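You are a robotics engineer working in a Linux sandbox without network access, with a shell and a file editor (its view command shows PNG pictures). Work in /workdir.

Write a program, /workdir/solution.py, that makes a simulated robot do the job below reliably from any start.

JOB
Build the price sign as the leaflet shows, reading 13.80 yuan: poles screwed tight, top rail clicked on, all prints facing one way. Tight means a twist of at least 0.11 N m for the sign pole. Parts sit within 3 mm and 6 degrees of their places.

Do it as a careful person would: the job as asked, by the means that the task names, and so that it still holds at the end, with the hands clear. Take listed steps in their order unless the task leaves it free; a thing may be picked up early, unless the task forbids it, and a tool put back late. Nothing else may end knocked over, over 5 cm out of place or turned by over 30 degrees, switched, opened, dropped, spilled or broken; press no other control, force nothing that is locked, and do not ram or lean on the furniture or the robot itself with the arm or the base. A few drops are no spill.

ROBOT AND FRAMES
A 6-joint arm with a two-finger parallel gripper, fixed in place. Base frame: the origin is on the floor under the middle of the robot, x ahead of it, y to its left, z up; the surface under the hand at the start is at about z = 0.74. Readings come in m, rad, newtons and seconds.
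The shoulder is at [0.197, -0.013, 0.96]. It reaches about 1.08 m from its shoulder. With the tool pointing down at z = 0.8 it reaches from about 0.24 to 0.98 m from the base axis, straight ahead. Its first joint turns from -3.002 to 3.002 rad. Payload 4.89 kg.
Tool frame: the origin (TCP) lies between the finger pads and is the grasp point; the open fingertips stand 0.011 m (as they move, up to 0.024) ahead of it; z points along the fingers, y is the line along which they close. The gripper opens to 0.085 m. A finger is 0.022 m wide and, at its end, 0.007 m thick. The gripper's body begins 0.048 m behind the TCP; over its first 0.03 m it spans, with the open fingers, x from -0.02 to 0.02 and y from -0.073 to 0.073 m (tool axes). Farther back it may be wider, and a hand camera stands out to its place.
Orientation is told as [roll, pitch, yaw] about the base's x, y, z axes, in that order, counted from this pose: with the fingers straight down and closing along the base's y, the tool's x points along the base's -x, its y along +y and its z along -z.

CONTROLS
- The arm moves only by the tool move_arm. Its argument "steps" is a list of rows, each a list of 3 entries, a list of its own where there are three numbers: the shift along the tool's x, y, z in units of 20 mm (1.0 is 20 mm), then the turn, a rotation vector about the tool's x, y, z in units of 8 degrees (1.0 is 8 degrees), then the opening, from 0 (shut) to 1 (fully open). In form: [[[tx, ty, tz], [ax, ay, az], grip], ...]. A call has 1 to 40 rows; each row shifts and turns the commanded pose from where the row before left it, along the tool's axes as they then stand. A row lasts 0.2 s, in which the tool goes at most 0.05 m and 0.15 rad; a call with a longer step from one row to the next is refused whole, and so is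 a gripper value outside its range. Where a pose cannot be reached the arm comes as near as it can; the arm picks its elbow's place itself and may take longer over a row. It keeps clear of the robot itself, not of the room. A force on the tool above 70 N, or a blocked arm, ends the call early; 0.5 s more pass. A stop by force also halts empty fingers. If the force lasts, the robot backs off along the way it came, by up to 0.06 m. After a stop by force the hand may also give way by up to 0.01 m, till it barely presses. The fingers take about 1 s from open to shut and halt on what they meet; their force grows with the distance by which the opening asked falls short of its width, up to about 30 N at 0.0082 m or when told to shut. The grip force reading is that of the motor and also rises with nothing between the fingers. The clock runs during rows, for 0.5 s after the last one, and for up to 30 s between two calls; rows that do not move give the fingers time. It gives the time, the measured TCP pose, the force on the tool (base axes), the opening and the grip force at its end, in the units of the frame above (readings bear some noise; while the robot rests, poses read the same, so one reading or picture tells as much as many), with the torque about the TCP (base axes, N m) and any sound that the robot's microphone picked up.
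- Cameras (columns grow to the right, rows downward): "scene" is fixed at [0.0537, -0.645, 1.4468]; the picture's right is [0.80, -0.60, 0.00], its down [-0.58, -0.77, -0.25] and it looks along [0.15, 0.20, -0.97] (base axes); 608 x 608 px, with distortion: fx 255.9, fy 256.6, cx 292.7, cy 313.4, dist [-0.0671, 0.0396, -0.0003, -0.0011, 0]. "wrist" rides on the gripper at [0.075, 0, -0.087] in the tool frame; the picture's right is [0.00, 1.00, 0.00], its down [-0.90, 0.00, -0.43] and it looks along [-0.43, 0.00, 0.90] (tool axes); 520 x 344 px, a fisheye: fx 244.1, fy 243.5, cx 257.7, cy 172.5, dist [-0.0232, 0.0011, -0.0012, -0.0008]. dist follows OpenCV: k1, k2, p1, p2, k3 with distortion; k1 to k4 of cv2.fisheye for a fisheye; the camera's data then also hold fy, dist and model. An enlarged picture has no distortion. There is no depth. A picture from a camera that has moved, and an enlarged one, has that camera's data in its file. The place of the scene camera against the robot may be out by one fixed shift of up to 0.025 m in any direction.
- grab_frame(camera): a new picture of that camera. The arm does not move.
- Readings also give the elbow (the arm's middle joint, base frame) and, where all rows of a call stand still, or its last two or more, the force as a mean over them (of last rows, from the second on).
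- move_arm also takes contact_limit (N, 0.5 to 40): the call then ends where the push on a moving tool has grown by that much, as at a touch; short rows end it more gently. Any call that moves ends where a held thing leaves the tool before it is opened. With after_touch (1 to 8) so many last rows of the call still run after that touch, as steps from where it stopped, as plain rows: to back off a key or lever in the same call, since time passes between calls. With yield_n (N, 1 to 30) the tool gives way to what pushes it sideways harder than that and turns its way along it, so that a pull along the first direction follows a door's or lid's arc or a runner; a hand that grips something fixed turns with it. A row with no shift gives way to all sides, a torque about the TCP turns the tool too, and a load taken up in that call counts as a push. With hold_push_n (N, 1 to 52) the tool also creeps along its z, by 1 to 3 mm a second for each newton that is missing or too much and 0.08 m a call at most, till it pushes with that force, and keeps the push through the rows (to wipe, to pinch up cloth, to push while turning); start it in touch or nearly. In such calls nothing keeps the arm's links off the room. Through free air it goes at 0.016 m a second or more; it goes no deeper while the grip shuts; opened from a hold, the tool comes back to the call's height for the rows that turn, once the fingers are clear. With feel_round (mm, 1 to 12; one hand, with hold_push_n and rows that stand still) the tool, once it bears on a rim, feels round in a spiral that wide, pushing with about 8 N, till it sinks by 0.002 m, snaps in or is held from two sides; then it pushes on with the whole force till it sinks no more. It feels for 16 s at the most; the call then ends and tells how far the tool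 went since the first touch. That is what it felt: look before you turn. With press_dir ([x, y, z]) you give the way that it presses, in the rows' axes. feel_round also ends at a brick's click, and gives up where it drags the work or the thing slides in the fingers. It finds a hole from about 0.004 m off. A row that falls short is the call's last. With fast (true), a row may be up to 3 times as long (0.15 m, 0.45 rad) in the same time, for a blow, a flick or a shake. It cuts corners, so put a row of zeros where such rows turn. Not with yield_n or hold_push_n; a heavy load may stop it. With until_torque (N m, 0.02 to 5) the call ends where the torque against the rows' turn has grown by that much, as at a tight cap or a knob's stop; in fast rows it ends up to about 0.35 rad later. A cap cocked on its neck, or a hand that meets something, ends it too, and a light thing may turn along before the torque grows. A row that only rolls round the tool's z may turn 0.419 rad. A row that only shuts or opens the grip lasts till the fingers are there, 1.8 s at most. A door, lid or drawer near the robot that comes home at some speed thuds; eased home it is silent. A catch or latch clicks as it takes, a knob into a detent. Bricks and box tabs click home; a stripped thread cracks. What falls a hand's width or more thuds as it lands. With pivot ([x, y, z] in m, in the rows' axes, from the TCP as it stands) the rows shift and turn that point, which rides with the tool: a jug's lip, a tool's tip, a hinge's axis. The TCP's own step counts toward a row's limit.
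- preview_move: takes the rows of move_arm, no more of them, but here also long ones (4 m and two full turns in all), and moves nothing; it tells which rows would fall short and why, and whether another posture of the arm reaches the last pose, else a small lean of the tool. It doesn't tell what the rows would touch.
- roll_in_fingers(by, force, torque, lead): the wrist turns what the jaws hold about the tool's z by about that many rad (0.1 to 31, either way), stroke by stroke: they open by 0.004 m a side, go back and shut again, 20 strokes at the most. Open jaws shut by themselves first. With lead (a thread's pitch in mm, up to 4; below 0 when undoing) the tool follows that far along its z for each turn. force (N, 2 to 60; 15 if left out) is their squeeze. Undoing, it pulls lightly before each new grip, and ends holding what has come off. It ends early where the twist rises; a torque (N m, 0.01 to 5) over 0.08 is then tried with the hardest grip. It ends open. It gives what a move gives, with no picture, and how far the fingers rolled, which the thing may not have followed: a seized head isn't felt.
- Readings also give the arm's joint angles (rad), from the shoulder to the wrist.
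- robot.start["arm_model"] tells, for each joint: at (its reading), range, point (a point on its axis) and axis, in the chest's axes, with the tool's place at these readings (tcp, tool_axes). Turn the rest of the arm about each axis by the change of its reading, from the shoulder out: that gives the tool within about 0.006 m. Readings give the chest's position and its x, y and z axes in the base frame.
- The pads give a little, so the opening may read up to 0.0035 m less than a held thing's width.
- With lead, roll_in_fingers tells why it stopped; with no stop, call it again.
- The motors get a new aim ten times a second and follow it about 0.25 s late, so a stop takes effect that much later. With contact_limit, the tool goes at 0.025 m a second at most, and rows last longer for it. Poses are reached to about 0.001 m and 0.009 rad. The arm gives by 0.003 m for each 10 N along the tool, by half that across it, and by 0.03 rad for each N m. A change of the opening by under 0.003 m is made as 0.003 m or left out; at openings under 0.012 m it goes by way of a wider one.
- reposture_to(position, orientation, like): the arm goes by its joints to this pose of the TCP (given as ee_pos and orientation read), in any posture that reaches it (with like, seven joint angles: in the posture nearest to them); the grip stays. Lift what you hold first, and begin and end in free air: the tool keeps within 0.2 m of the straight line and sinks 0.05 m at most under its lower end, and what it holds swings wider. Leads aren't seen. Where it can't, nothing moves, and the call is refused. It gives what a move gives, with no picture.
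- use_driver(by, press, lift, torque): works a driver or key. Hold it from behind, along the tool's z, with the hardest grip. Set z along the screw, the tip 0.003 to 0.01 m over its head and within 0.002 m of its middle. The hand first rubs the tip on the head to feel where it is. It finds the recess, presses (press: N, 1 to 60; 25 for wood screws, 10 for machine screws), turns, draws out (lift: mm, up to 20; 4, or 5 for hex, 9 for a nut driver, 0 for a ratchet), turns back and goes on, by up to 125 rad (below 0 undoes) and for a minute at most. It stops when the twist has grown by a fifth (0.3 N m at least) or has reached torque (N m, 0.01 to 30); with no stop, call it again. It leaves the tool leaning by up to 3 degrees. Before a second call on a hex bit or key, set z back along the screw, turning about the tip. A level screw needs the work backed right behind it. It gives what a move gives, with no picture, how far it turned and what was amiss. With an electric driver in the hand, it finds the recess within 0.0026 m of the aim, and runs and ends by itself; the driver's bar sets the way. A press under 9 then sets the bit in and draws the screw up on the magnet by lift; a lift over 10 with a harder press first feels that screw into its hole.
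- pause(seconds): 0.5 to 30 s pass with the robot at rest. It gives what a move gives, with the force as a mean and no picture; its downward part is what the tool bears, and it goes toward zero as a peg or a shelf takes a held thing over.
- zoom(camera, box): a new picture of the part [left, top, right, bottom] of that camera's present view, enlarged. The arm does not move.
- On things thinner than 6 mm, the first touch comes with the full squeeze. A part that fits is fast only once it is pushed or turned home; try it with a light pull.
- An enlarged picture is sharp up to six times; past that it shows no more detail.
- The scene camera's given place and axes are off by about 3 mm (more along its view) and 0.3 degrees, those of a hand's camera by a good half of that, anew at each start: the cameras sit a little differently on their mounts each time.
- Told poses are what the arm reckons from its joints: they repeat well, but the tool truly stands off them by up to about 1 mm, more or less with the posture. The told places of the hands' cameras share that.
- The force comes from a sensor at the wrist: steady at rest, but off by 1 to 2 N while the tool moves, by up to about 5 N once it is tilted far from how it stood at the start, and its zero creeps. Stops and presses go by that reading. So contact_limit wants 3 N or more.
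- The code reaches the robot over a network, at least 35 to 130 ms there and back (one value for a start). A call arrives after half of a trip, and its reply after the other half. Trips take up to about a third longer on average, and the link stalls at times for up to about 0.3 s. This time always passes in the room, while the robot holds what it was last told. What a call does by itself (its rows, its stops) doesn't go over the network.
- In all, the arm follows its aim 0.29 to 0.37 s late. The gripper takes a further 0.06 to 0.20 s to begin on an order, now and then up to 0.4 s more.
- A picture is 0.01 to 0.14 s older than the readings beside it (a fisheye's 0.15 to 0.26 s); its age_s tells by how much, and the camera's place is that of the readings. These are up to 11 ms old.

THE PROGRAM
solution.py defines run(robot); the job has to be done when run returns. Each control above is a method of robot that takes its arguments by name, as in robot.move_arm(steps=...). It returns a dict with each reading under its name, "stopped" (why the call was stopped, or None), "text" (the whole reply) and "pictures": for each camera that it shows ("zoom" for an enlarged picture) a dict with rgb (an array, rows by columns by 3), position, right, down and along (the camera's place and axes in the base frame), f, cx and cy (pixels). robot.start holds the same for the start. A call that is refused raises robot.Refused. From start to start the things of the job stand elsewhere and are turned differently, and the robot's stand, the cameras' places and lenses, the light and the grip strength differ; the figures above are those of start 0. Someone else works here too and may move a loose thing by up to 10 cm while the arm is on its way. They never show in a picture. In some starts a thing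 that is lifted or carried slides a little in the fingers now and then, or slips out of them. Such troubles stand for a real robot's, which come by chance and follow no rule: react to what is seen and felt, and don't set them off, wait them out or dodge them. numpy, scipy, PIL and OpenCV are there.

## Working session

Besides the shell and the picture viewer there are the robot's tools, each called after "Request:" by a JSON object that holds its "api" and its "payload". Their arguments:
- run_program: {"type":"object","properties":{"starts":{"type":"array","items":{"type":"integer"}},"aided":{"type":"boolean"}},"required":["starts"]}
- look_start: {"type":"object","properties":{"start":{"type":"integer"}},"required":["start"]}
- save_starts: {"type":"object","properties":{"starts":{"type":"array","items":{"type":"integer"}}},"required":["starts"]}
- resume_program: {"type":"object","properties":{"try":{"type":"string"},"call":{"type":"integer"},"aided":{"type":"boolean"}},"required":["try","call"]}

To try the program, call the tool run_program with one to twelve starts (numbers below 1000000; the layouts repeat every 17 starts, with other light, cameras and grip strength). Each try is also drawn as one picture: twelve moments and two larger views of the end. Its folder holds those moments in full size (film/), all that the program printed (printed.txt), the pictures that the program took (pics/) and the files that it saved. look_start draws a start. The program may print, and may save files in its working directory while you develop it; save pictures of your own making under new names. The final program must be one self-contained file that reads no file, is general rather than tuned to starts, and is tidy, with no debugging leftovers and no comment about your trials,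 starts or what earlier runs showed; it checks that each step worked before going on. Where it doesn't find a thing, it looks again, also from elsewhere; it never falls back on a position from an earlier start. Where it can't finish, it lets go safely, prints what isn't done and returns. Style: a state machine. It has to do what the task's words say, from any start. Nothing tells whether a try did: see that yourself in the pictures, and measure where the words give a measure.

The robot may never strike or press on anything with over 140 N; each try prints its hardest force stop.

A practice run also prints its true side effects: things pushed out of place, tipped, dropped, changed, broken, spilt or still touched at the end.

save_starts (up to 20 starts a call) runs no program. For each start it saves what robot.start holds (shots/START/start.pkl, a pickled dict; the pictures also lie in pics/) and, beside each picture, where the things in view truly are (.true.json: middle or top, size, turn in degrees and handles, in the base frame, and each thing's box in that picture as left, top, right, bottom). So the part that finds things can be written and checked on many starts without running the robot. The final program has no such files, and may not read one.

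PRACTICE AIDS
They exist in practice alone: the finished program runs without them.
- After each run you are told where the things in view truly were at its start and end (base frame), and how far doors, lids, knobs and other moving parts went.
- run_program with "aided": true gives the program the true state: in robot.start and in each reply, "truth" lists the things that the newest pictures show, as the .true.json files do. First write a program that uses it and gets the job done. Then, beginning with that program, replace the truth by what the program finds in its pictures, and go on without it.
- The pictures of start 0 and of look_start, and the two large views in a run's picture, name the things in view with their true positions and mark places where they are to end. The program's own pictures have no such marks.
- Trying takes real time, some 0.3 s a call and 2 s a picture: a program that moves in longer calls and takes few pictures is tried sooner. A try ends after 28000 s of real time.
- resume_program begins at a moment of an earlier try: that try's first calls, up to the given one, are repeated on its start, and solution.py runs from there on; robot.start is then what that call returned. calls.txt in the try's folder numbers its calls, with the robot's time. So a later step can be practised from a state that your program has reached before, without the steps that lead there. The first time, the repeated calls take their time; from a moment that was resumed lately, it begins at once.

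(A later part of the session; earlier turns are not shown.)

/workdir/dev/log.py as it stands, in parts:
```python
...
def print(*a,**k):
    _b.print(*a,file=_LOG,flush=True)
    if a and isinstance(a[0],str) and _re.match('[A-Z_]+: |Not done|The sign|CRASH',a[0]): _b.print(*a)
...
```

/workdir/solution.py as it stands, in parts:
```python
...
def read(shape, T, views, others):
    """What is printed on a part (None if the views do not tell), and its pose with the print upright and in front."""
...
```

Request:
{"api": "run_program", "payload": {"starts": [124,125,126,127,128,129,130,131,132,133,134,135]}}

```text
start 124: the program ran to its end; ended at 1213 s after 616 calls; force stops 0; side effects: none; picture: runs/049_start124/film.png
truly, at the start (base frame, m): sign base middle [0.436, 0.599, 0.752], turned -96.0 degrees; price frame middle [0.653, 0.77, 0.782], turned -18.0 degrees; yuan tile middle [0.247, 0.698, 0.781], turned 6.0 degrees; number one tile middle [0.158, 0.769, 0.781], turned 6.0 degrees; number three tile middle [0.086, 0.681, 0.781], turned 6.0 degrees; number eight tile middle [0.105, 0.763, 0.781], turned 6.0 degrees; number zero tile middle [0.194, 0.692, 0.781], turned 6.0 degrees; name card middle [0.628, 0.619, 0.782], turned 9.0 degrees; orange starburst middle [0.762, 0.602, 0.795], turned 9.0 degrees; sign pole middle [0.301, 0.544, 0.751], turned 31.0 degrees; sign pole middle [0.699, 0.508, 0.751], turned 51.0 degrees; top rail middle [0.638, 0.481, 0.751], turned 174.0 degrees; number seven tile middle [0.14, 0.686, 0.781], turned 6.0 degrees; tile holder middle [0.162, 0.729, 0.754], turned 6.0 degrees; number five tile middle [0.212, 0.774, 0.781], turned 6.0 degrees
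truly, at the end (base frame, m): sign base middle [0.436, 0.598, 0.752], turned -96.0 degrees; price frame middle [0.436, 0.599, 0.864], turned -96.0 degrees; yuan tile middle [0.445, 0.686, 0.867], turned -96.0 degrees; number one tile middle [0.44, 0.645, 0.867], turned -96.0 degrees; number three tile middle [0.435, 0.604, 0.867], turned -96.0 degrees; number eight tile middle [0.43, 0.553, 0.867], turned -96.0 degrees; number zero tile middle [0.425, 0.513, 0.867], turned -96.0 degrees; name card middle [0.438, 0.621, 0.939], turned -96.0 degrees; orange starburst middle [0.426, 0.508, 0.952], turned -96.0 degrees; sign pole middle [0.428, 0.529, 0.794], turned -140.0 degrees; sign pole middle [0.443, 0.668, 0.794], turned 119.0 degrees; top rail middle [0.436, 0.599, 0.913], turned -96.0 degrees; number seven tile middle [0.14, 0.686, 0.781], turned 6.0 degrees; number five tile middle [0.212, 0.774, 0.781], turned 6.0 degrees; tile holder middle [0.162, 0.729, 0.754], turned 6.0 degrees
Done: screw on the first pole.
Done: screw on the second pole.
Done: set the frame on the poles.
Done: put in the yuan tile.
Done: put in the 1 tile.
Done: put in the 3 tile.
Done: put in the 8 tile.
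Done: put in the 0 tile.
Done: click on the top rail.
Done: put in the name card.
Done: put in the starburst.
The sign is built.

start 125: the program ran to its end; ended at 1223 s after 600 calls; force stops 0; side effects: none; picture: runs/049_start125/film.png
truly, at the start (base frame, m): sign base middle [0.369, 0.682, 0.752], turned 115.0 degrees; price frame middle [0.657, 0.81, 0.782], turned 98.0 degrees; yuan tile middle [0.206, 0.677, 0.781], turned 12.0 degrees; number one tile middle [0.11, 0.738, 0.781], turned 12.0 degrees; number three tile middle [0.047, 0.643, 0.781], turned 12.0 degrees; number eight tile middle [0.057, 0.727, 0.781], turned 12.0 degrees; number zero tile middle [0.153, 0.666, 0.781], turned 12.0 degrees; name card middle [0.668, 0.571, 0.782], turned -1.0 degrees; orange starburst middle [0.798, 0.531, 0.795], turned -1.0 degrees; sign pole middle [0.554, 0.772, 0.751], turned -11.0 degrees; sign pole middle [0.542, 0.427, 0.751], turned -31.0 degrees; top rail middle [0.659, 0.649, 0.751], turned 179.0 degrees; number seven tile middle [0.1, 0.654, 0.781], turned 12.0 degrees; number five tile middle [0.163, 0.75, 0.781], turned 12.0 degrees; tile holder middle [0.118, 0.7, 0.754], turned 12.0 degrees; leaflet middle [0.316, 0.93, 0.873], turned 5.0 degrees
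truly, at the end (base frame, m): sign base middle [0.368, 0.681, 0.752], turned 114.0 degrees; price frame middle [0.368, 0.681, 0.864], turned -66.0 degrees; yuan tile middle [0.332, 0.76, 0.867], turned -66.0 degrees; number one tile middle [0.349, 0.723, 0.867], turned -66.0 degrees; number three tile middle [0.365, 0.686, 0.867], turned -66.0 degrees; number eight tile middle [0.386, 0.639, 0.867], turned -66.0 degrees; number zero tile middle [0.403, 0.602, 0.867], turned -66.0 degrees; name card middle [0.359, 0.701, 0.939], turned -66.0 degrees; orange starburst middle [0.405, 0.597, 0.952], turned -66.0 degrees; sign pole middle [0.397, 0.617, 0.794], turned -107.0 degrees; sign pole middle [0.34, 0.744, 0.794], turned -116.0 degrees; top rail middle [0.368, 0.681, 0.913], turned -66.0 degrees; number seven tile middle [0.1, 0.655, 0.781], turned 12.0 degrees; number five tile middle [0.163, 0.75, 0.781], turned 12.0 degrees; tile holder middle [0.118, 0.7, 0.754], turned 12.0 degrees
Done: screw on the first pole.
Done: screw on the second pole.
Done: set the frame on the poles.
Done: put in the yuan tile.
Done: put in the 1 tile.
Done: put in the 3 tile.
Done: put in the 8 tile.
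Done: put in the 0 tile.
Done: click on the top rail.
Done: put in the name card.
Done: put in the starburst.
The sign is built.

start 126: the program ran to its end; ended at 1374 s after 700 calls; force stops 0; side effects: none; picture: runs/049_start126/film.png
truly, at the start (base frame, m): sign base middle [0.509, 0.584, 0.752], turned 16.0 degrees; price frame middle [0.77, 0.62, 0.782], turned -2.0 degrees; yuan tile middle [0.256, 0.44, 0.781], turned -7.0 degrees; number one tile middle [0.185, 0.529, 0.781], turned -7.0 degrees; number three tile middle [0.095, 0.459, 0.781], turned -7.0 degrees; number eight tile middle [0.132, 0.535, 0.781], turned -7.0 degrees; number zero tile middle [0.203, 0.446, 0.781], turned -7.0 degrees; name card middle [0.747, 0.545, 0.782], turned -11.0 degrees; orange starburst middle [0.868, 0.484, 0.795], turned -11.0 degrees; sign pole middle [0.408, 0.347, 0.751], turned 76.0 degrees; sign pole middle [0.835, 0.665, 0.751], turned -15.0 degrees; top rail middle [0.866, 0.384, 0.751], turned 179.0 degrees; number seven tile middle [0.149, 0.453, 0.781], turned -7.0 degrees; number five tile middle [0.239, 0.523, 0.781], turned -7.0 degrees; tile holder middle [0.181, 0.489, 0.754], turned -7.0 degrees
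truly, at the end (base frame, m): sign base middle [0.508, 0.583, 0.752], turned 16.0 degrees; price frame middle [0.508, 0.582, 0.864], turned 16.0 degrees; yuan tile middle [0.424, 0.559, 0.867], turned 15.0 degrees; number one tile middle [0.464, 0.569, 0.867], turned 15.0 degrees; number three tile middle [0.504, 0.581, 0.867], turned 16.0 degrees; number eight tile middle [0.553, 0.594, 0.867], turned 15.0 degrees; number zero tile middle [0.593, 0.606, 0.867], turned 16.0 degrees; name card middle [0.487, 0.579, 0.939], turned 15.0 degrees; orange starburst middle [0.597, 0.607, 0.952], turned 16.0 degrees; sign pole middle [0.441, 0.564, 0.794], turned -142.0 degrees; sign pole middle [0.576, 0.602, 0.794], turned -170.0 degrees; top rail middle [0.508, 0.582, 0.913], turned 15.0 degrees; number five tile middle [0.239, 0.523, 0.781], turned -7.0 degrees; number seven tile middle [0.149, 0.453, 0.781], turned -7.0 degrees
Done: screw on the first pole.
Done: screw on the second pole.
Done: set the frame on the poles.
Done: put in the yuan tile.
Done: put in the 1 tile.
Done: put in the 3 tile.
Done: put in the 8 tile.
Done: put in the 0 tile.
PLACE: the part slipped out of the fingers
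Done: click on the top rail.
Done: put in the name card.
Done: put in the starburst.
The sign is built.

start 127: the program ran to its end; ended at 1040 s after 524 calls; force stops 0; side effects: none; picture: runs/049_start127/film.png
truly, at the start (base frame, m): sign base middle [0.437, 0.565, 0.752], turned -64.0 degrees; price frame middle [0.784, 0.627, 0.782], turned 9.0 degrees; yuan tile middle [0.234, 0.514, 0.781], turned 24.0 degrees; number one tile middle [0.128, 0.554, 0.781], turned 24.0 degrees; number three tile middle [0.087, 0.447, 0.781], turned 24.0 degrees; number eight tile middle [0.078, 0.531, 0.781], turned 24.0 degrees; number zero tile middle [0.185, 0.492, 0.781], turned 24.0 degrees; name card middle [0.689, 0.401, 0.782], turned -4.0 degrees; orange starburst middle [0.816, 0.355, 0.795], turned -4.0 degrees; sign pole middle [0.914, 0.435, 0.751], turned 166.0 degrees; sign pole middle [0.522, 0.393, 0.751], turned -20.0 degrees; top rail middle [0.7, 0.529, 0.755], turned -6.0 degrees; card holder middle [0.727, 0.373, 0.756], turned -4.0 degrees
truly, at the end (base frame, m): sign base middle [0.436, 0.565, 0.752], turned -64.0 degrees; price frame middle [0.436, 0.565, 0.864], turned -64.0 degrees; yuan tile middle [0.397, 0.643, 0.867], turned -63.0 degrees; number one tile middle [0.415, 0.606, 0.867], turned -64.0 degrees; number three tile middle [0.433, 0.57, 0.867], turned -64.0 degrees; number eight tile middle [0.456, 0.524, 0.867], turned -64.0 degrees; number zero tile middle [0.475, 0.487, 0.867], turned -64.0 degrees; name card middle [0.428, 0.585, 0.939], turned -64.0 degrees; orange starburst middle [0.477, 0.483, 0.952], turned -64.0 degrees; sign pole middle [0.467, 0.502, 0.794], turned -127.0 degrees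; sign pole middle [0.406, 0.628, 0.794], turned -136.0 degrees; top rail middle [0.436, 0.565, 0.913], turned -64.0 degrees; number five tile middle [0.177, 0.576, 0.781], turned 24.0 degrees; number seven tile middle [0.136, 0.47, 0.781], turned 24.0 degrees; tile holder middle [0.144, 0.517, 0.754], turned 24.0 degrees
Done: screw on the first pole.
Done: screw on the second pole.
Done: set the frame on the poles.
Done: put in the yuan tile.
Done: put in the 1 tile.
Done: put in the 3 tile.
Done: put in the 8 tile.
Done: put in the 0 tile.
Done: click on the top rail.
Done: put in the name card.
Done: put in the starburst.
The sign is built.

start 128: the program ran to its end; ended at 1256 s after 603 calls; force stops 0; side effects: none; picture: runs/049_start128/film.png
truly, at the start (base frame, m): sign base middle [0.588, 0.139, 0.752], turned -126.0 degrees; price frame middle [0.845, -0.136, 0.782], turned -103.0 degrees; yuan tile middle [0.684, 0.37, 0.781], turned -84.0 degrees; number one tile middle [0.755, 0.459, 0.781], turned -84.0 degrees; number three tile middle [0.667, 0.531, 0.781], turned -84.0 degrees; number eight tile middle [0.75, 0.513, 0.781], turned -84.0 degrees; number zero tile middle [0.679, 0.424, 0.781], turned -84.0 degrees; name card middle [0.568, -0.1, 0.782], turned -84.0 degrees; orange starburst middle [0.545, -0.233, 0.795], turned -84.0 degrees; sign pole middle [0.887, -0.172, 0.751], turned 123.0 degrees; sign pole middle [0.766, 0.034, 0.751], turned 130.0 degrees; top rail middle [0.722, -0.215, 0.751], turned 80.0 degrees; number seven tile middle [0.673, 0.477, 0.781], turned -84.0 degrees; number five tile middle [0.761, 0.405, 0.781], turned -84.0 degrees; tile holder middle [0.716, 0.455, 0.754], turned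 -84.0 degrees
truly, at the end (base frame, m): sign base middle [0.588, 0.139, 0.752], turned -126.0 degrees; price frame middle [0.588, 0.139, 0.864], turned -126.0 degrees; yuan tile middle [0.639, 0.21, 0.867], turned -126.0 degrees; number one tile middle [0.615, 0.176, 0.867], turned -126.0 degrees; number three tile middle [0.591, 0.143, 0.867], turned -126.0 degrees; number eight tile middle [0.561, 0.102, 0.867], turned -126.0 degrees; number zero tile middle [0.537, 0.069, 0.867], turned -126.0 degrees; name card middle [0.602, 0.155, 0.939], turned -126.0 degrees; orange starburst middle [0.534, 0.065, 0.952], turned -126.0 degrees; sign pole middle [0.547, 0.082, 0.794], turned -32.0 degrees; sign pole middle [0.629, 0.195, 0.794], turned -171.0 degrees; top rail middle [0.588, 0.139, 0.913], turned -126.0 degrees; card holder middle [0.548, -0.142, 0.756], turned -84.0 degrees
Done: screw on the first pole.
TAKE: the fingers did not close on the pole
Done: screw on the second pole.
Done: set the frame on the poles.
Done: put in the yuan tile.
Done: put in the 1 tile.
Done: put in the 3 tile.
Done: put in the 8 tile.
Done: put in the 0 tile.
Done: click on the top rail.
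Done: put in the name card.
Done: put in the starburst.
The sign is built.

start 129: the program ran to its end; ended at 1235 s after 582 calls; force stops 0; side effects: none; picture: runs/049_start129/film.png
truly, at the start (base frame, m): sign base middle [0.363, 0.652, 0.752], turned -84.0 degrees; price frame middle [0.689, 0.709, 0.782], turned 1.0 degrees; yuan tile middle [0.152, 0.554, 0.781], turned -5.0 degrees; number one tile middle [0.078, 0.641, 0.781], turned -5.0 degrees; number three tile middle [-0.01, 0.568, 0.781], turned -5.0 degrees; number eight tile middle [0.024, 0.645, 0.781], turned -5.0 degrees; number zero tile middle [0.098, 0.559, 0.781], turned -5.0 degrees; name card middle [0.672, 0.548, 0.782], turned 0.0 degrees; orange starburst middle [0.802, 0.51, 0.795], turned 0.0 degrees; sign pole middle [0.764, 0.593, 0.751], turned 95.0 degrees; sign pole middle [0.795, 0.446, 0.754], turned -40.0 degrees; top rail middle [0.693, 0.641, 0.755], turned -2.0 degrees; number seven tile middle [0.044, 0.563, 0.781], turned -5.0 degrees; number five tile middle [0.132, 0.636, 0.781], turned -5.0 degrees; tile holder middle [0.075, 0.601, 0.754], turned -5.0 degrees
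truly, at the end (base frame, m): sign base middle [0.363, 0.651, 0.752], turned -84.0 degrees; price frame middle [0.363, 0.652, 0.864], turned -84.0 degrees; yuan tile middle [0.353, 0.738, 0.867], turned -84.0 degrees; number one tile middle [0.357, 0.697, 0.867], turned -84.0 degrees; number three tile middle [0.362, 0.657, 0.867], turned -84.0 degrees; number eight tile middle [0.367, 0.606, 0.867], turned -84.0 degrees; number zero tile middle [0.371, 0.565, 0.867], turned -84.0 degrees; name card middle [0.36, 0.674, 0.939], turned -84.0 degrees; orange starburst middle [0.372, 0.56, 0.952], turned -84.0 degrees; sign pole middle [0.355, 0.721, 0.794], turned 166.0 degrees; sign pole middle [0.37, 0.582, 0.794], turned -88.0 degrees; top rail middle [0.363, 0.652, 0.913], turned -84.0 degrees; card holder middle [0.712, 0.523, 0.756], turned 0.0 degrees; leaflet middle [0.422, 0.918, 0.873], turned -13.0 degrees
Done: screw on the first pole.
Done: screw on the second pole.
Done: set the frame on the poles.
Done: put in the yuan tile.
Done: put in the 1 tile.
Done: put in the 3 tile.
Done: put in the 8 tile.
Done: put in the 0 tile.
Done: click on the top rail.
Done: put in the name card.
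Done: put in the starburst.
The sign is built.

start 130: the program ran to its end; ended at 1343 s after 646 calls; force stops 0; side effects: none; picture: runs/049_start130/film.png
truly, at the start (base frame, m): sign base middle [0.431, 0.58, 0.752], turned 159.0 degrees; price frame middle [0.741, 0.725, 0.782], turned 30.0 degrees; yuan tile middle [0.221, 0.447, 0.781], turned -1.0 degrees; number one tile middle [0.141, 0.528, 0.781], turned -1.0 degrees; number three tile middle [0.059, 0.449, 0.781], turned -1.0 degrees; number eight tile middle [0.087, 0.529, 0.781], turned -1.0 degrees; number zero tile middle [0.167, 0.448, 0.781], turned -1.0 degrees; name card middle [0.665, 0.469, 0.782], turned 5.0 degrees; orange starburst middle [0.798, 0.443, 0.795], turned 5.0 degrees; sign pole middle [0.886, 0.407, 0.751], turned 83.0 degrees; sign pole middle [0.413, 0.444, 0.751], turned 33.0 degrees; top rail middle [0.704, 0.581, 0.751], turned -11.0 degrees; number five tile middle [0.195, 0.527, 0.781], turned -1.0 degrees; number seven tile middle [0.113, 0.448, 0.781], turned -1.0 degrees; tile holder middle [0.141, 0.488, 0.754], turned -1.0 degrees
truly, at the end (base frame, m): sign base middle [0.431, 0.579, 0.752], turned 159.0 degrees; price frame middle [0.431, 0.579, 0.864], turned -21.0 degrees; yuan tile middle [0.35, 0.611, 0.867], turned -21.0 degrees; number one tile middle [0.388, 0.596, 0.867], turned -21.0 degrees; number three tile middle [0.426, 0.581, 0.867], turned -21.0 degrees; number eight tile middle [0.474, 0.563, 0.867], turned -21.0 degrees; number zero tile middle [0.512, 0.548, 0.867], turned -21.0 degrees; name card middle [0.41, 0.585, 0.939], turned -21.0 degrees; orange starburst middle [0.516, 0.546, 0.952],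 turned -22.0 degrees; sign pole middle [0.366, 0.604, 0.794], turned -88.0 degrees; sign pole middle [0.497, 0.553, 0.794], turned -129.0 degrees; top rail middle [0.431, 0.579, 0.913], turned -21.0 degrees; number five tile middle [0.195, 0.527, 0.781], turned -1.0 degrees; number seven tile middle [0.113, 0.448, 0.781], turned -1.0 degrees; tile holder middle [0.141, 0.488, 0.754], turned -1.0 degrees
Done: screw on the first pole.
PLACE: the pole has shifted in the fingers
PLACE: the pole has shifted in the fingers
Done: screw on the second pole.
Done: set the frame on the poles.
Done: put in the yuan tile.
Done: put in the 1 tile.
Done: put in the 3 tile.
Done: put in the 8 tile.
Done: put in the 0 tile.
Done: click on the top rail.
Done: put in the name card.
Done: put in the starburst.
The sign is built.

start 131: the program ran to its end; ended at 1117 s after 553 calls; force stops 0; side effects: none; picture: runs/049_start131/film.png
truly, at the start (base frame, m): sign base middle [0.329, 0.468, 0.752], turned -15.0 degrees; price frame middle [0.801, 0.75, 0.782], turned 159.0 degrees; yuan tile middle [0.265, 0.69, 0.781], turned 9.0 degrees; number one tile middle [0.173, 0.756, 0.781], turned 9.0 degrees; number three tile middle [0.106, 0.664, 0.781], turned 9.0 degrees; number eight tile middle [0.119, 0.747, 0.781], turned 9.0 degrees; number zero tile middle [0.212, 0.681, 0.781], turned 9.0 degrees; name card middle [0.664, 0.521, 0.782], turned 3.0 degrees; orange starburst middle [0.796, 0.491, 0.795], turned 3.0 degrees; sign pole middle [0.501, 0.495, 0.751], turned 141.0 degrees; sign pole middle [0.812, 0.617, 0.751], turned 180.0 degrees; top rail middle [0.615, 0.623, 0.755], turned -20.0 degrees
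truly, at the end (base frame, m): sign base middle [0.328, 0.469, 0.752], turned -15.0 degrees; price frame middle [0.327, 0.469, 0.864], turned -16.0 degrees; yuan tile middle [0.243, 0.492, 0.867], turned -16.0 degrees; number one tile middle [0.283, 0.481, 0.867], turned -16.0 degrees; number three tile middle [0.322, 0.47, 0.867], turned -16.0 degrees; number eight tile middle [0.371, 0.456, 0.867], turned -16.0 degrees; number zero tile middle [0.411, 0.445, 0.867], turned -16.0 degrees; name card middle [0.306, 0.475, 0.939], turned -16.0 degrees; orange starburst middle [0.415, 0.444, 0.952], turned -16.0 degrees; sign pole middle [0.26, 0.487, 0.794], turned -126.0 degrees; sign pole middle [0.395, 0.45, 0.794], turned -147.0 degrees; top rail middle [0.327, 0.469, 0.913], turned -16.0 degrees; card holder middle [0.706, 0.498, 0.756], turned 3.0 degrees; leaflet middle [0.45, 0.94, 0.873], turned -1.0 degrees; number five tile middle [0.226, 0.765, 0.781], turned 9.0 degrees
Done: screw on the first pole.
Done: screw on the second pole.
Done: set the frame on the poles.
Done: put in the yuan tile.
Done: put in the 1 tile.
Done: put in the 3 tile.
Done: put in the 8 tile.
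Done: put in the 0 tile.
Done: click on the top rail.
Done: put in the name card.
Done: put in the starburst.
The sign is built.

start 132: the program ran to its end; ended at 989 s after 519 calls; force stops 0; side effects: none; picture: runs/049_start132/film.png
truly, at the start (base frame, m): sign base middle [0.38, 0.655, 0.752], turned -34.0 degrees; price frame middle [0.647, 0.713, 0.782], turned -170.0 degrees; yuan tile middle [0.18, 0.616, 0.781], turned 3.0 degrees; number one tile middle [0.095, 0.692, 0.781], turned 3.0 degrees; number three tile middle [0.018, 0.608, 0.781], turned 3.0 degrees; number eight tile middle [0.041, 0.689, 0.781], turned 3.0 degrees; number zero tile middle [0.126, 0.613, 0.781], turned 3.0 degrees; name card middle [0.666, 0.511, 0.782], turned -8.0 degrees; orange starburst middle [0.79, 0.456, 0.795], turned -8.0 degrees; sign pole middle [0.828, 0.508, 0.763], turned 105.0 degrees; sign pole middle [0.486, 0.407, 0.751], turned -41.0 degrees; top rail middle [0.704, 0.589, 0.755], turned -3.0 degrees
truly, at the end (base frame, m): sign base middle [0.38, 0.655, 0.752], turned -34.0 degrees; price frame middle [0.38, 0.655, 0.864], turned -34.0 degrees; yuan tile middle [0.308, 0.704, 0.867], turned -34.0 degrees; number one tile middle [0.342, 0.681, 0.867], turned -34.0 degrees; number three tile middle [0.376, 0.658, 0.867], turned -34.0 degrees; number eight tile middle [0.418, 0.629, 0.867], turned -34.0 degrees; number zero tile middle [0.452, 0.606, 0.867], turned -34.0 degrees; name card middle [0.362, 0.667, 0.939], turned -34.0 degrees; orange starburst middle [0.456, 0.604, 0.952], turned -34.0 degrees; sign pole middle [0.322, 0.694, 0.794], turned -88.0 degrees; sign pole middle [0.438, 0.616, 0.794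], turned -123.0 degrees; top rail middle [0.38, 0.655, 0.913], turned -34.0 degrees; number seven tile middle [0.072, 0.611, 0.781], turned 3.0 degrees; number five tile middle [0.149, 0.695, 0.781], turned 3.0 degrees; tile holder middle [0.097, 0.652, 0.754], turned 3.0 degrees
Done: screw on the first pole.
Done: screw on the second pole.
Done: set the frame on the poles.
Done: put in the yuan tile.
Done: put in the 1 tile.
Done: put in the 3 tile.
Done: put in the 8 tile.
Done: put in the 0 tile.
Done: click on the top rail.
Done: put in the name card.
Done: put in the starburst.
The sign is built.

start 133: the program ran to its end; ended at 1165 s after 583 calls; force stops 0; side effects: none; picture: runs/049_start133/film.png
truly, at the start (base frame, m): sign base middle [0.375, 0.58, 0.752], turned 83.0 degrees; price frame middle [0.604, 0.792, 0.782], turned -174.0 degrees; yuan tile middle [0.138, 0.549, 0.781], turned -17.0 degrees; number one tile middle [0.085, 0.649, 0.781], turned -17.0 degrees; number three tile middle [-0.016, 0.597, 0.781], turned -17.0 degrees; number eight tile middle [0.033, 0.665, 0.781], turned -17.0 degrees; number zero tile middle [0.087, 0.565, 0.781], turned -17.0 degrees; name card middle [0.662, 0.556, 0.782], turned 17.0 degrees; orange starburst middle [0.797, 0.558, 0.795], turned 17.0 degrees; sign pole middle [0.353, 0.723, 0.754], turned 101.0 degrees; sign pole middle [0.492, 0.516, 0.751], turned 63.0 degrees; top rail middle [0.639, 0.699, 0.751], turned -163.0 degrees; number five tile middle [0.136, 0.633, 0.781], turned -17.0 degrees; number seven tile middle [0.035, 0.581, 0.781], turned -17.0 degrees; tile holder middle [0.073, 0.611, 0.754], turned -17.0 degrees
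truly, at the end (base frame, m): sign base middle [0.374, 0.58, 0.752], turned 83.0 degrees; price frame middle [0.374, 0.58, 0.864], turned -97.0 degrees; yuan tile middle [0.385, 0.666, 0.867], turned -97.0 degrees; number one tile middle [0.379, 0.625, 0.867], turned -97.0 degrees; number three tile middle [0.375, 0.585, 0.867], turned -97.0 degrees; number eight tile middle [0.369, 0.534, 0.867], turned -97.0 degrees; number zero tile middle [0.363, 0.493, 0.867], turned -97.0 degrees; name card middle [0.377, 0.601, 0.939], turned -97.0 degrees; orange starburst middle [0.364, 0.489, 0.952], turned -97.0 degrees; sign pole middle [0.365, 0.511, 0.794], turned 22.0 degrees; sign pole middle [0.383, 0.649, 0.794], turned -121.0 degrees; top rail middle [0.374, 0.58, 0.913], turned -97.0 degrees; number seven tile middle [0.035, 0.581, 0.781], turned -17.0 degrees; number five tile middle [0.136, 0.633, 0.781], turned -17.0 degrees; tile holder middle [0.073, 0.611, 0.754], turned -17.0 degrees
Done: screw on the first pole.
Done: screw on the second pole.
Done: set the frame on the poles.
Done: put in the yuan tile.
Done: put in the 1 tile.
Done: put in the 3 tile.
Done: put in the 8 tile.
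Done: put in the 0 tile.
Done: click on the top rail.
Done: put in the name card.
Done: put in the starburst.
The sign is built.

start 134: the program ran to its end; ended at 1273 s after 636 calls; force stops 0; side effects: none; picture: runs/049_start134/film.png
truly, at the start (base frame, m): sign base middle [0.493, 0.586, 0.752], turned 77.0 degrees; price frame middle [0.777, 0.772, 0.782], turned 100.0 degrees; yuan tile middle [0.272, 0.654, 0.781], turned 32.0 degrees; number one tile middle [0.161, 0.679, 0.781], turned 32.0 degrees; number three tile middle [0.134, 0.569, 0.781], turned 32.0 degrees; number eight tile middle [0.115, 0.651, 0.781], turned 32.0 degrees; number zero tile middle [0.226, 0.625, 0.781], turned 32.0 degrees; name card middle [0.733, 0.54, 0.782], turned 3.0 degrees; orange starburst middle [0.865, 0.511, 0.795], turned 3.0 degrees; sign pole middle [0.624, 0.572, 0.751], turned 97.0 degrees; sign pole middle [0.628, 0.732, 0.751], turned 34.0 degrees; top rail middle [0.61, 0.392, 0.751], turned 166.0 degrees; number seven tile middle [0.18, 0.597, 0.781], turned 32.0 degrees; number five tile middle [0.207, 0.708, 0.781], turned 32.0 degrees; tile holder middle [0.182, 0.646, 0.754], turned 32.0 degrees
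truly, at the end (base frame, m): sign base middle [0.493, 0.586, 0.752], turned 77.0 degrees; price frame middle [0.493, 0.586, 0.864], turned -104.0 degrees; yuan tile middle [0.513, 0.671, 0.867], turned -104.0 degrees; number one tile middle [0.503, 0.631, 0.867], turned -104.0 degrees; number three tile middle [0.495, 0.592, 0.867], turned -104.0 degrees; number eight tile middle [0.482, 0.542, 0.867], turned -104.0 degrees; number zero tile middle [0.473, 0.501, 0.867], turned -104.0 degrees; name card middle [0.499, 0.608, 0.939], turned -104.0 degrees; orange starburst middle [0.471, 0.497, 0.952], turned -103.0 degrees; sign pole middle [0.51, 0.654, 0.794], turned -87.0 degrees; sign pole middle [0.477, 0.518, 0.794], turned -133.0 degrees; top rail middle [0.493, 0.586, 0.913], turned -104.0 degrees; number seven tile middle [0.18, 0.597, 0.781], turned 32.0 degrees; tile holder middle [0.182, 0.646, 0.754], turned 32.0 degrees; number five tile middle [0.207, 0.708, 0.781], turned 32.0 degrees
Done: screw on the first pole.
Done: screw on the second pole.
Done: set the frame on the poles.
Done: put in the yuan tile.
Done: put in the 1 tile.
Done: put in the 3 tile.
Done: put in the 8 tile.
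Done: put in the 0 tile.
TAKE: the top rail is no longer where it was
Done: click on the top rail.
Done: put in the name card.
Done: put in the starburst.
The sign is built.

start 135: the program ran to its end; ended at 1051 s after 519 calls; force stops 0; side effects: none; picture: runs/049_start135/film.png
truly, at the start (base frame, m): sign base middle [0.501, 0.495, 0.752], turned 153.0 degrees; price frame middle [0.819, 0.296, 0.782], turned -20.0 degrees; yuan tile middle [0.288, 0.553, 0.781], turned -45.0 degrees; number one tile middle [0.287, 0.667, 0.781], turned -45.0 degrees; number three tile middle [0.173, 0.668, 0.781], turned -45.0 degrees; number eight tile middle [0.249, 0.705, 0.781], turned -45.0 degrees; number zero tile middle [0.25, 0.591, 0.781], turned -45.0 degrees; name card middle [0.573, 0.21, 0.782], turned -54.0 degrees; orange starburst middle [0.619, 0.083, 0.795], turned -54.0 degrees; sign pole middle [0.704, 0.09, 0.751], turned 179.0 degrees; sign pole middle [0.37, 0.362, 0.751], turned -154.0 degrees; top rail middle [0.662, 0.226, 0.755], turned -53.0 degrees; card holder middle [0.576, 0.163, 0.756], turned -54.0 degrees
truly, at the end (base frame, m): sign base middle [0.499, 0.495, 0.752], turned 154.0 degrees; price frame middle [0.498, 0.495, 0.864], turned -26.0 degrees; name card middle [0.48, 0.506, 0.939], turned -26.0 degrees; orange starburst middle [0.581, 0.455, 0.952], turned -26.0 degrees; sign pole middle [0.436, 0.526, 0.794], turned -56.0 degrees; sign pole middle [0.562, 0.464, 0.794], turned -22.0 degrees; top rail middle [0.498, 0.495, 0.913], turned -26.0 degrees; card holder middle [0.576, 0.163, 0.756], turned -54.0 degrees
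Done: screw on the first pole.
Done: screw on the second pole.
Done: set the frame on the poles.
Done: put in the yuan tile.
Done: put in the 1 tile.
Done: put in the 3 tile.
Done: put in the 8 tile.
Done: put in the 0 tile.
Done: click on the top rail.
Done: put in the name card.
Done: put in the starburst.
The sign is built.
```

```bash
cd /workdir && cmp solution.py dev/final_049.py && echo same && wc -l solution.py && ls runs | grep '^049' && ls runs/049_start135 && ls runs/049_start135/pics | tail -12 && cat runs/049_start135/printed.txt | tail -40
```

```text
same
2488 solution.py
049_start124
049_start125
049_start126
049_start127
049_start128
049_start129
049_start130
049_start131
049_start132
049_start133
049_start134
049_start135
calls.txt
film
film.png
pics
printed.txt
solution.py
534_zoom.json
534_zoom.png
537_zoom.json
537_zoom.png
546_zoom.json
546_zoom.png
550_zoom.json
550_zoom.png
554_zoom.json
554_zoom.png
558_zoom.json
558_zoom.png
Done: screw on the first pole.
Done: screw on the second pole.
Done: set the frame on the poles.
Done: put in the yuan tile.
Done: put in the 1 tile.
Done: put in the 3 tile.
Done: put in the 8 tile.
Done: put in the 0 tile.
Done: click on the top rail.
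Done: put in the name card.
Done: put in the starburst.
The sign is built.
```

```bash
cd /workdir && python3 - <<'E'
import glob
from PIL import Image, ImageDraw
ims=[]
for s in range(124,136):
    f=sorted(glob.glob(f'runs/049_start{s}/pics/*zoom*.png'), key=lambda p:int(p.split('/')[-1].split('_')[0]))
    im=Image.open(f[-2]).convert('RGB'); im.thumbnail((480,480))
    ImageDraw.Draw(im).text((4,4),str(s),fill=(255,0,0))
    ims.append(im)
w=max(i.width for i in ims);h=max(i.height for i in ims)
M=Image.new('RGB',(4*w,3*h))
for k,i in enumerate(ims): M.paste(i,((k%4)*w,(k//4)*h))
M.save('pics/m.png');print(M.size)
E
for s in $(seq 124 135); do echo "== $s"; grep -v '^Done' runs/049_start$s/printed.txt; done
```

```text
(1920, 1440)
== 124
The sign is built.
== 125
The sign is built.
== 126
PLACE: the part slipped out of the fingers
The sign is built.
== 127
The sign is built.
== 128
TAKE: the fingers did not close on the pole
The sign is built.
== 129
The sign is built.
== 130
PLACE: the pole has shifted in the fingers
PLACE: the pole has shifted in the fingers
The sign is built.
== 131
The sign is built.
== 132
The sign is built.
== 133
The sign is built.
== 134
TAKE: the top rail is no longer where it was
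The sign is built.
== 135
The sign is built.
```

View /workdir/pics/m.png

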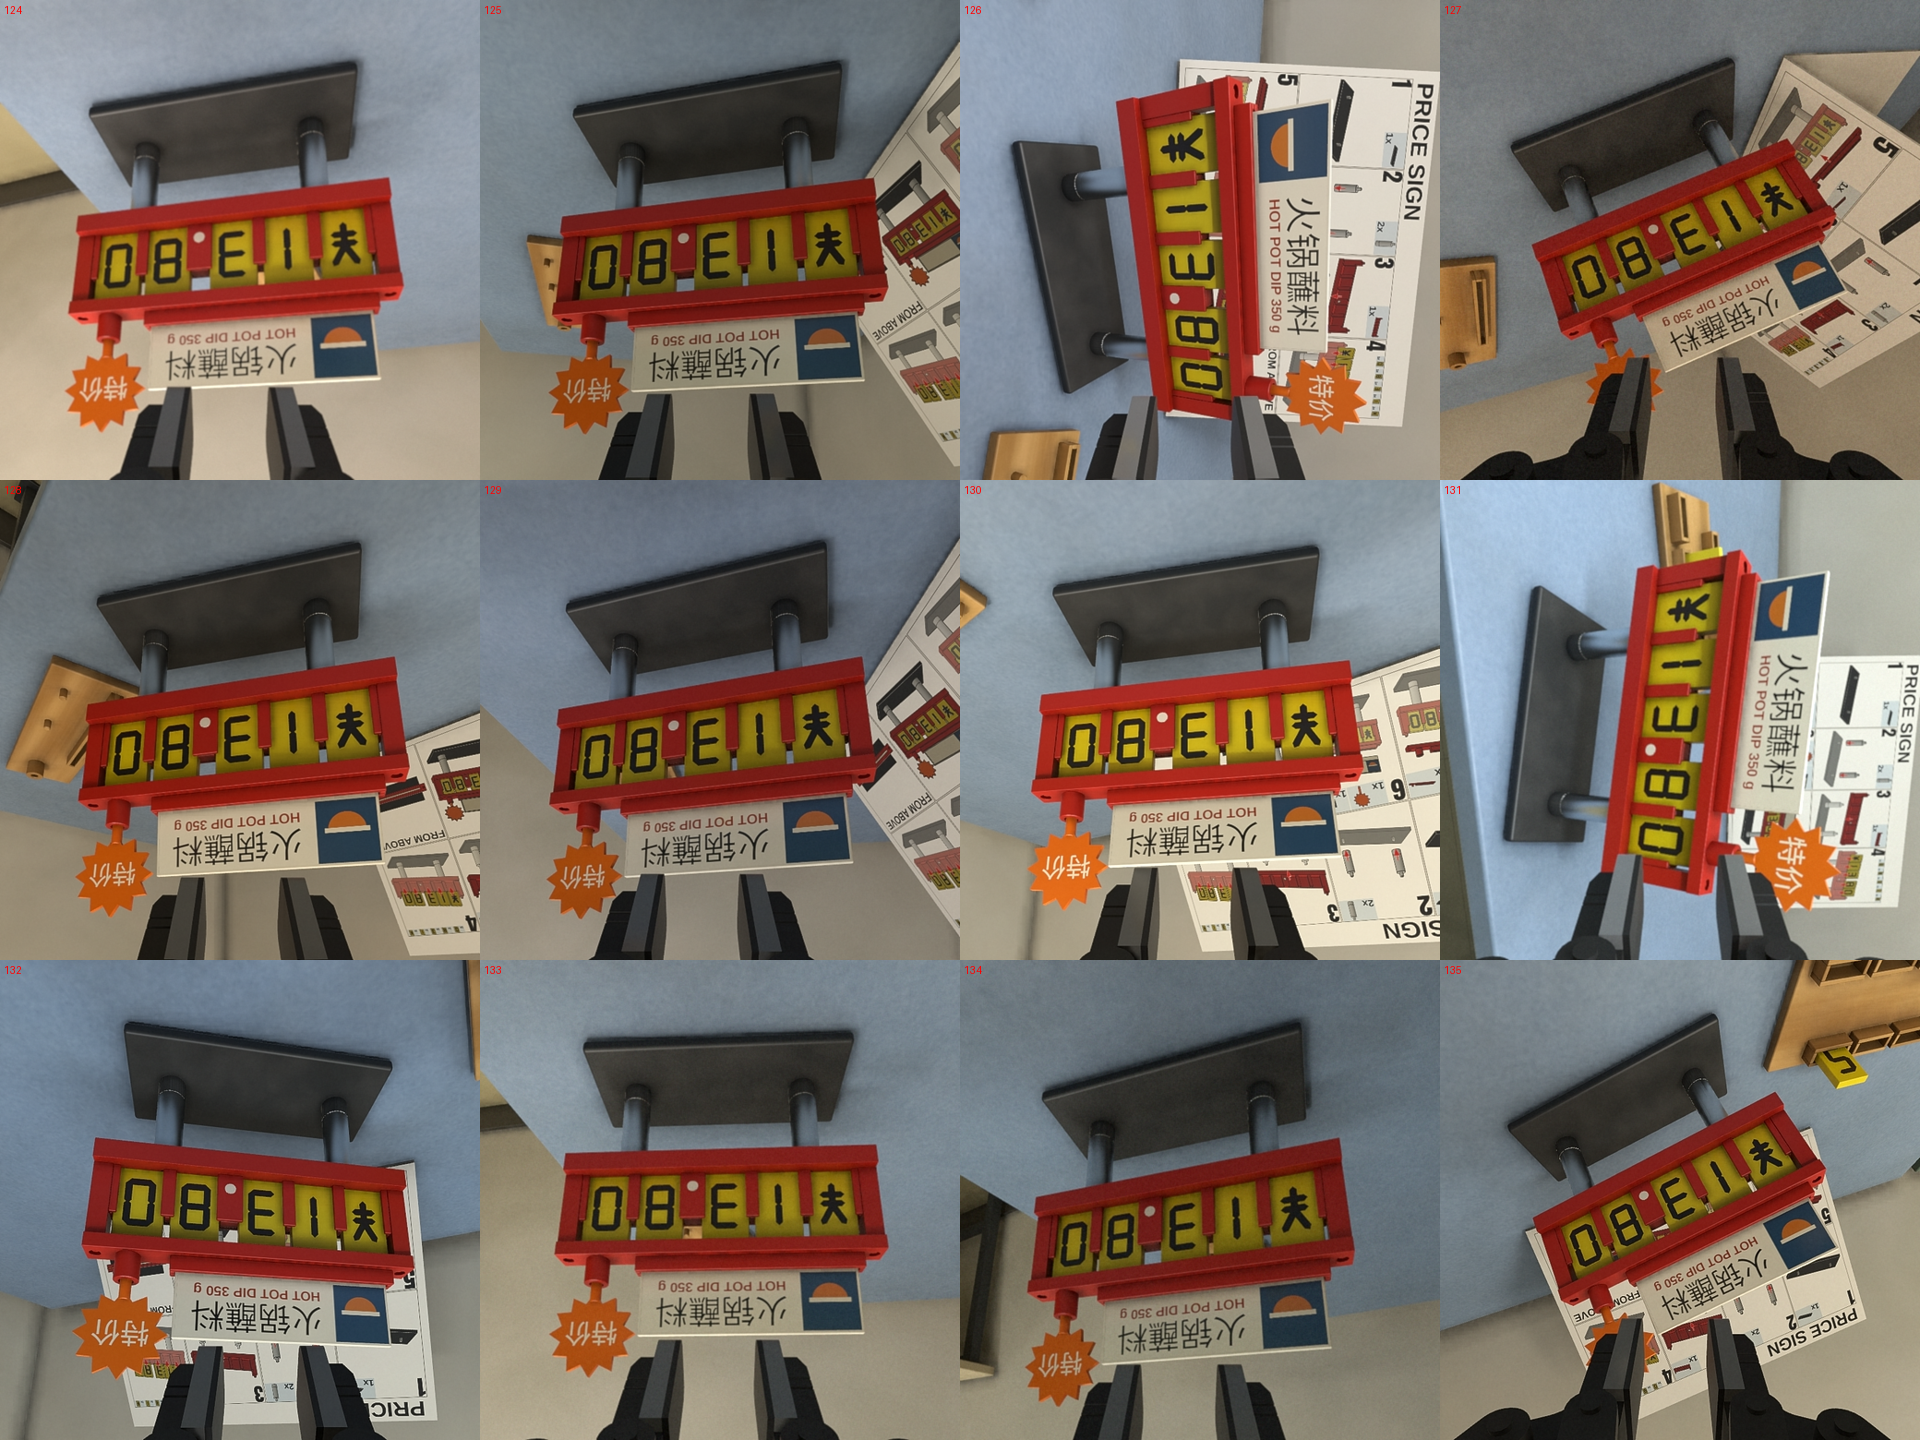

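```bash
cd /workdir && ls runs/049_start127/film runs/049_start135/film; python3 - <<'E'
import glob
from PIL import Image, ImageDraw
ims=[]
for s in (127,135):
    f=sorted(glob.glob(f'runs/049_start{s}/pics/*.png'), key=lambda p:int(p.split('/')[-1].split('_')[0]))
    for p in f[-4:]:
        im=Image.open(p).convert('RGB'); im.thumbnail((480,480))
        ImageDraw.Draw(im).text((4,4),f'{s} '+p.split('/')[-1],fill=(255,0,0))
        ims.append(im)
M=Image.new('RGB',(4*480,2*480))
for k,i in enumerate(ims): M.paste(i,((k%4)*480,(k//4)*480))
M.save('pics/m2.png')
E
for s in $(seq 124 135); do echo "== $s"; grep -ic 'torque' runs/049_start$s/calls.txt; done; grep -i 'roll_in' runs/049_start135/calls.txt | head; ls runs/048_start94
```

```text
runs/049_start127/film:
00_0s.png
01_24s.png
02_49s.png
03_97s.png
04_123s.png
05_159s.png
06_318s.png
07_468s.png
08_578s.png
09_717s.png
10_887s.png
11_1040s.png

runs/049_start135/film:
00_0s.png
01_26s.png
02_79s.png
03_104s.png
04_135s.png
05_173s.png
06_322s.png
07_470s.png
08_588s.png
09_726s.png
10_894s.png
11_1051s.png
== 124
0
== 125
0
== 126
0
== 127
0
== 128
0
== 129
0
== 130
0
== 131
0
== 132
0
== 133
0
== 134
0
== 135
0
104 241.7 s roll_in_fingers
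105 287.4 s roll_in_fingers
152 423.6 s roll_in_fingers
153 470.1 s roll_in_fingers
calls.txt
f001.jpg
f002.jpg
f003.jpg
f004.jpg
f005.jpg
f006.jpg
f007.jpg
f008.jpg
f009.jpg
f010.jpg
f011.jpg
f012.jpg
f013.jpg
f014.jpg
f015.jpg
f016.jpg
f017.jpg
f018.jpg
f019.jpg
f020.jpg
f021.jpg
f022.jpg
f023.jpg
f024.jpg
f025.jpg
f026.jpg
f027.jpg
f028.jpg
f029.jpg
f030.jpg
f031.jpg
f032.jpg
f033.jpg
f034.jpg
f035.jpg
f036.jpg
f037.jpg
f038.jpg
f039.jpg
f040.jpg
f041.jpg
f042.jpg
f043.jpg
f044.jpg
f045.jpg
f046.jpg
f047.jpg
f048.jpg
f049.jpg
f050.jpg
f051.jpg
f052.jpg
f053.jpg
f054.jpg
f055.jpg
f056.jpg
f057.jpg
f058.jpg
f059.jpg
f060.jpg
f061.jpg
f062.jpg
f063.jpg
f064.jpg
f065.jpg
f066.jpg
f067.jpg
f068.jpg
f069.jpg
f070.jpg
f071.jpg
f072.jpg
f073.jpg
f074.jpg
f075.jpg
f076.jpg
f077.jpg
f078.jpg
f079.jpg
f080.jpg
f081.jpg
f082.jpg
f083.jpg
f084.jpg
f085.jpg
f086.jpg
f087.jpg
f088.jpg
f089.jpg
f090.jpg
f091.jpg
f092.jpg
f093.jpg
f094.jpg
f095.jpg
f096.jpg
f097.jpg
f098.jpg
f099.jpg
f100.jpg
f101.jpg
f102.jpg
f103.jpg
f104.jpg
f105.jpg
f106.jpg
f107.jpg
f108.jpg
f109.jpg
f110.jpg
f111.jpg
f112.jpg
f113.jpg
f114.jpg
f115.jpg
f116.jpg
f117.jpg
f118.jpg
f119.jpg
f120.jpg
f121.jpg
f122.jpg
f123.jpg
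f124.jpg
f125.jpg
f126.jpg
f127.jpg
f128.jpg
f129.jpg
f130.jpg
f131.jpg
f132.jpg
f133.jpg
f134.jpg
f135.jpg
f136.jpg
f137.jpg
f138.jpg
film
film.png
log.txt
pics
printed.txt
snaps.pkl
solution.py
```

View /workdir/pics/m2.png

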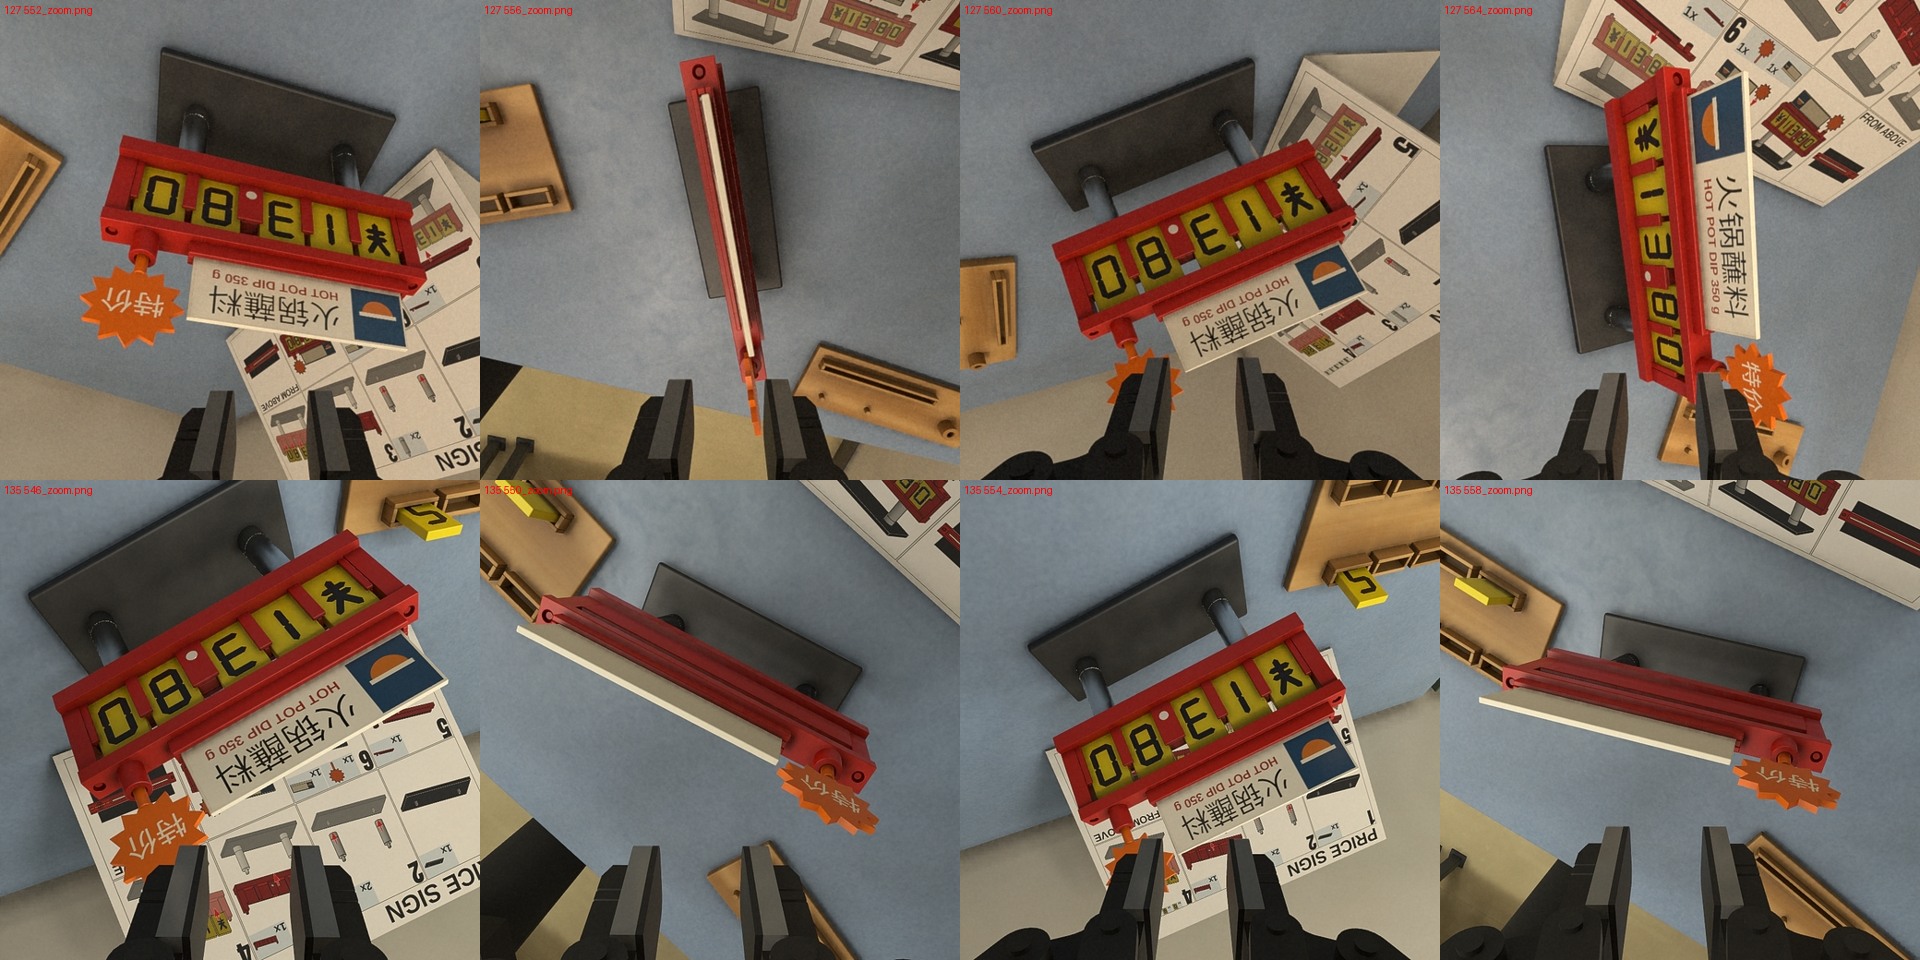

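```bash
cd /workdir && for s in $(seq 124 135); do cmp -s solution.py runs/049_start$s/solution.py && echo -n "$s same; "; done; echo; python3 -c "import ast;ast.parse(open('solution.py').read());print('parses')"; grep -nE "open\(|np\.load|pickle|imread|imwrite|truth" solution.py | head
```

```text
124 same; 125 same; 126 same; 127 same; 128 same; 129 same; 130 same; 131 same; 132 same; 133 same; 134 same; 135 same; 
parses
```

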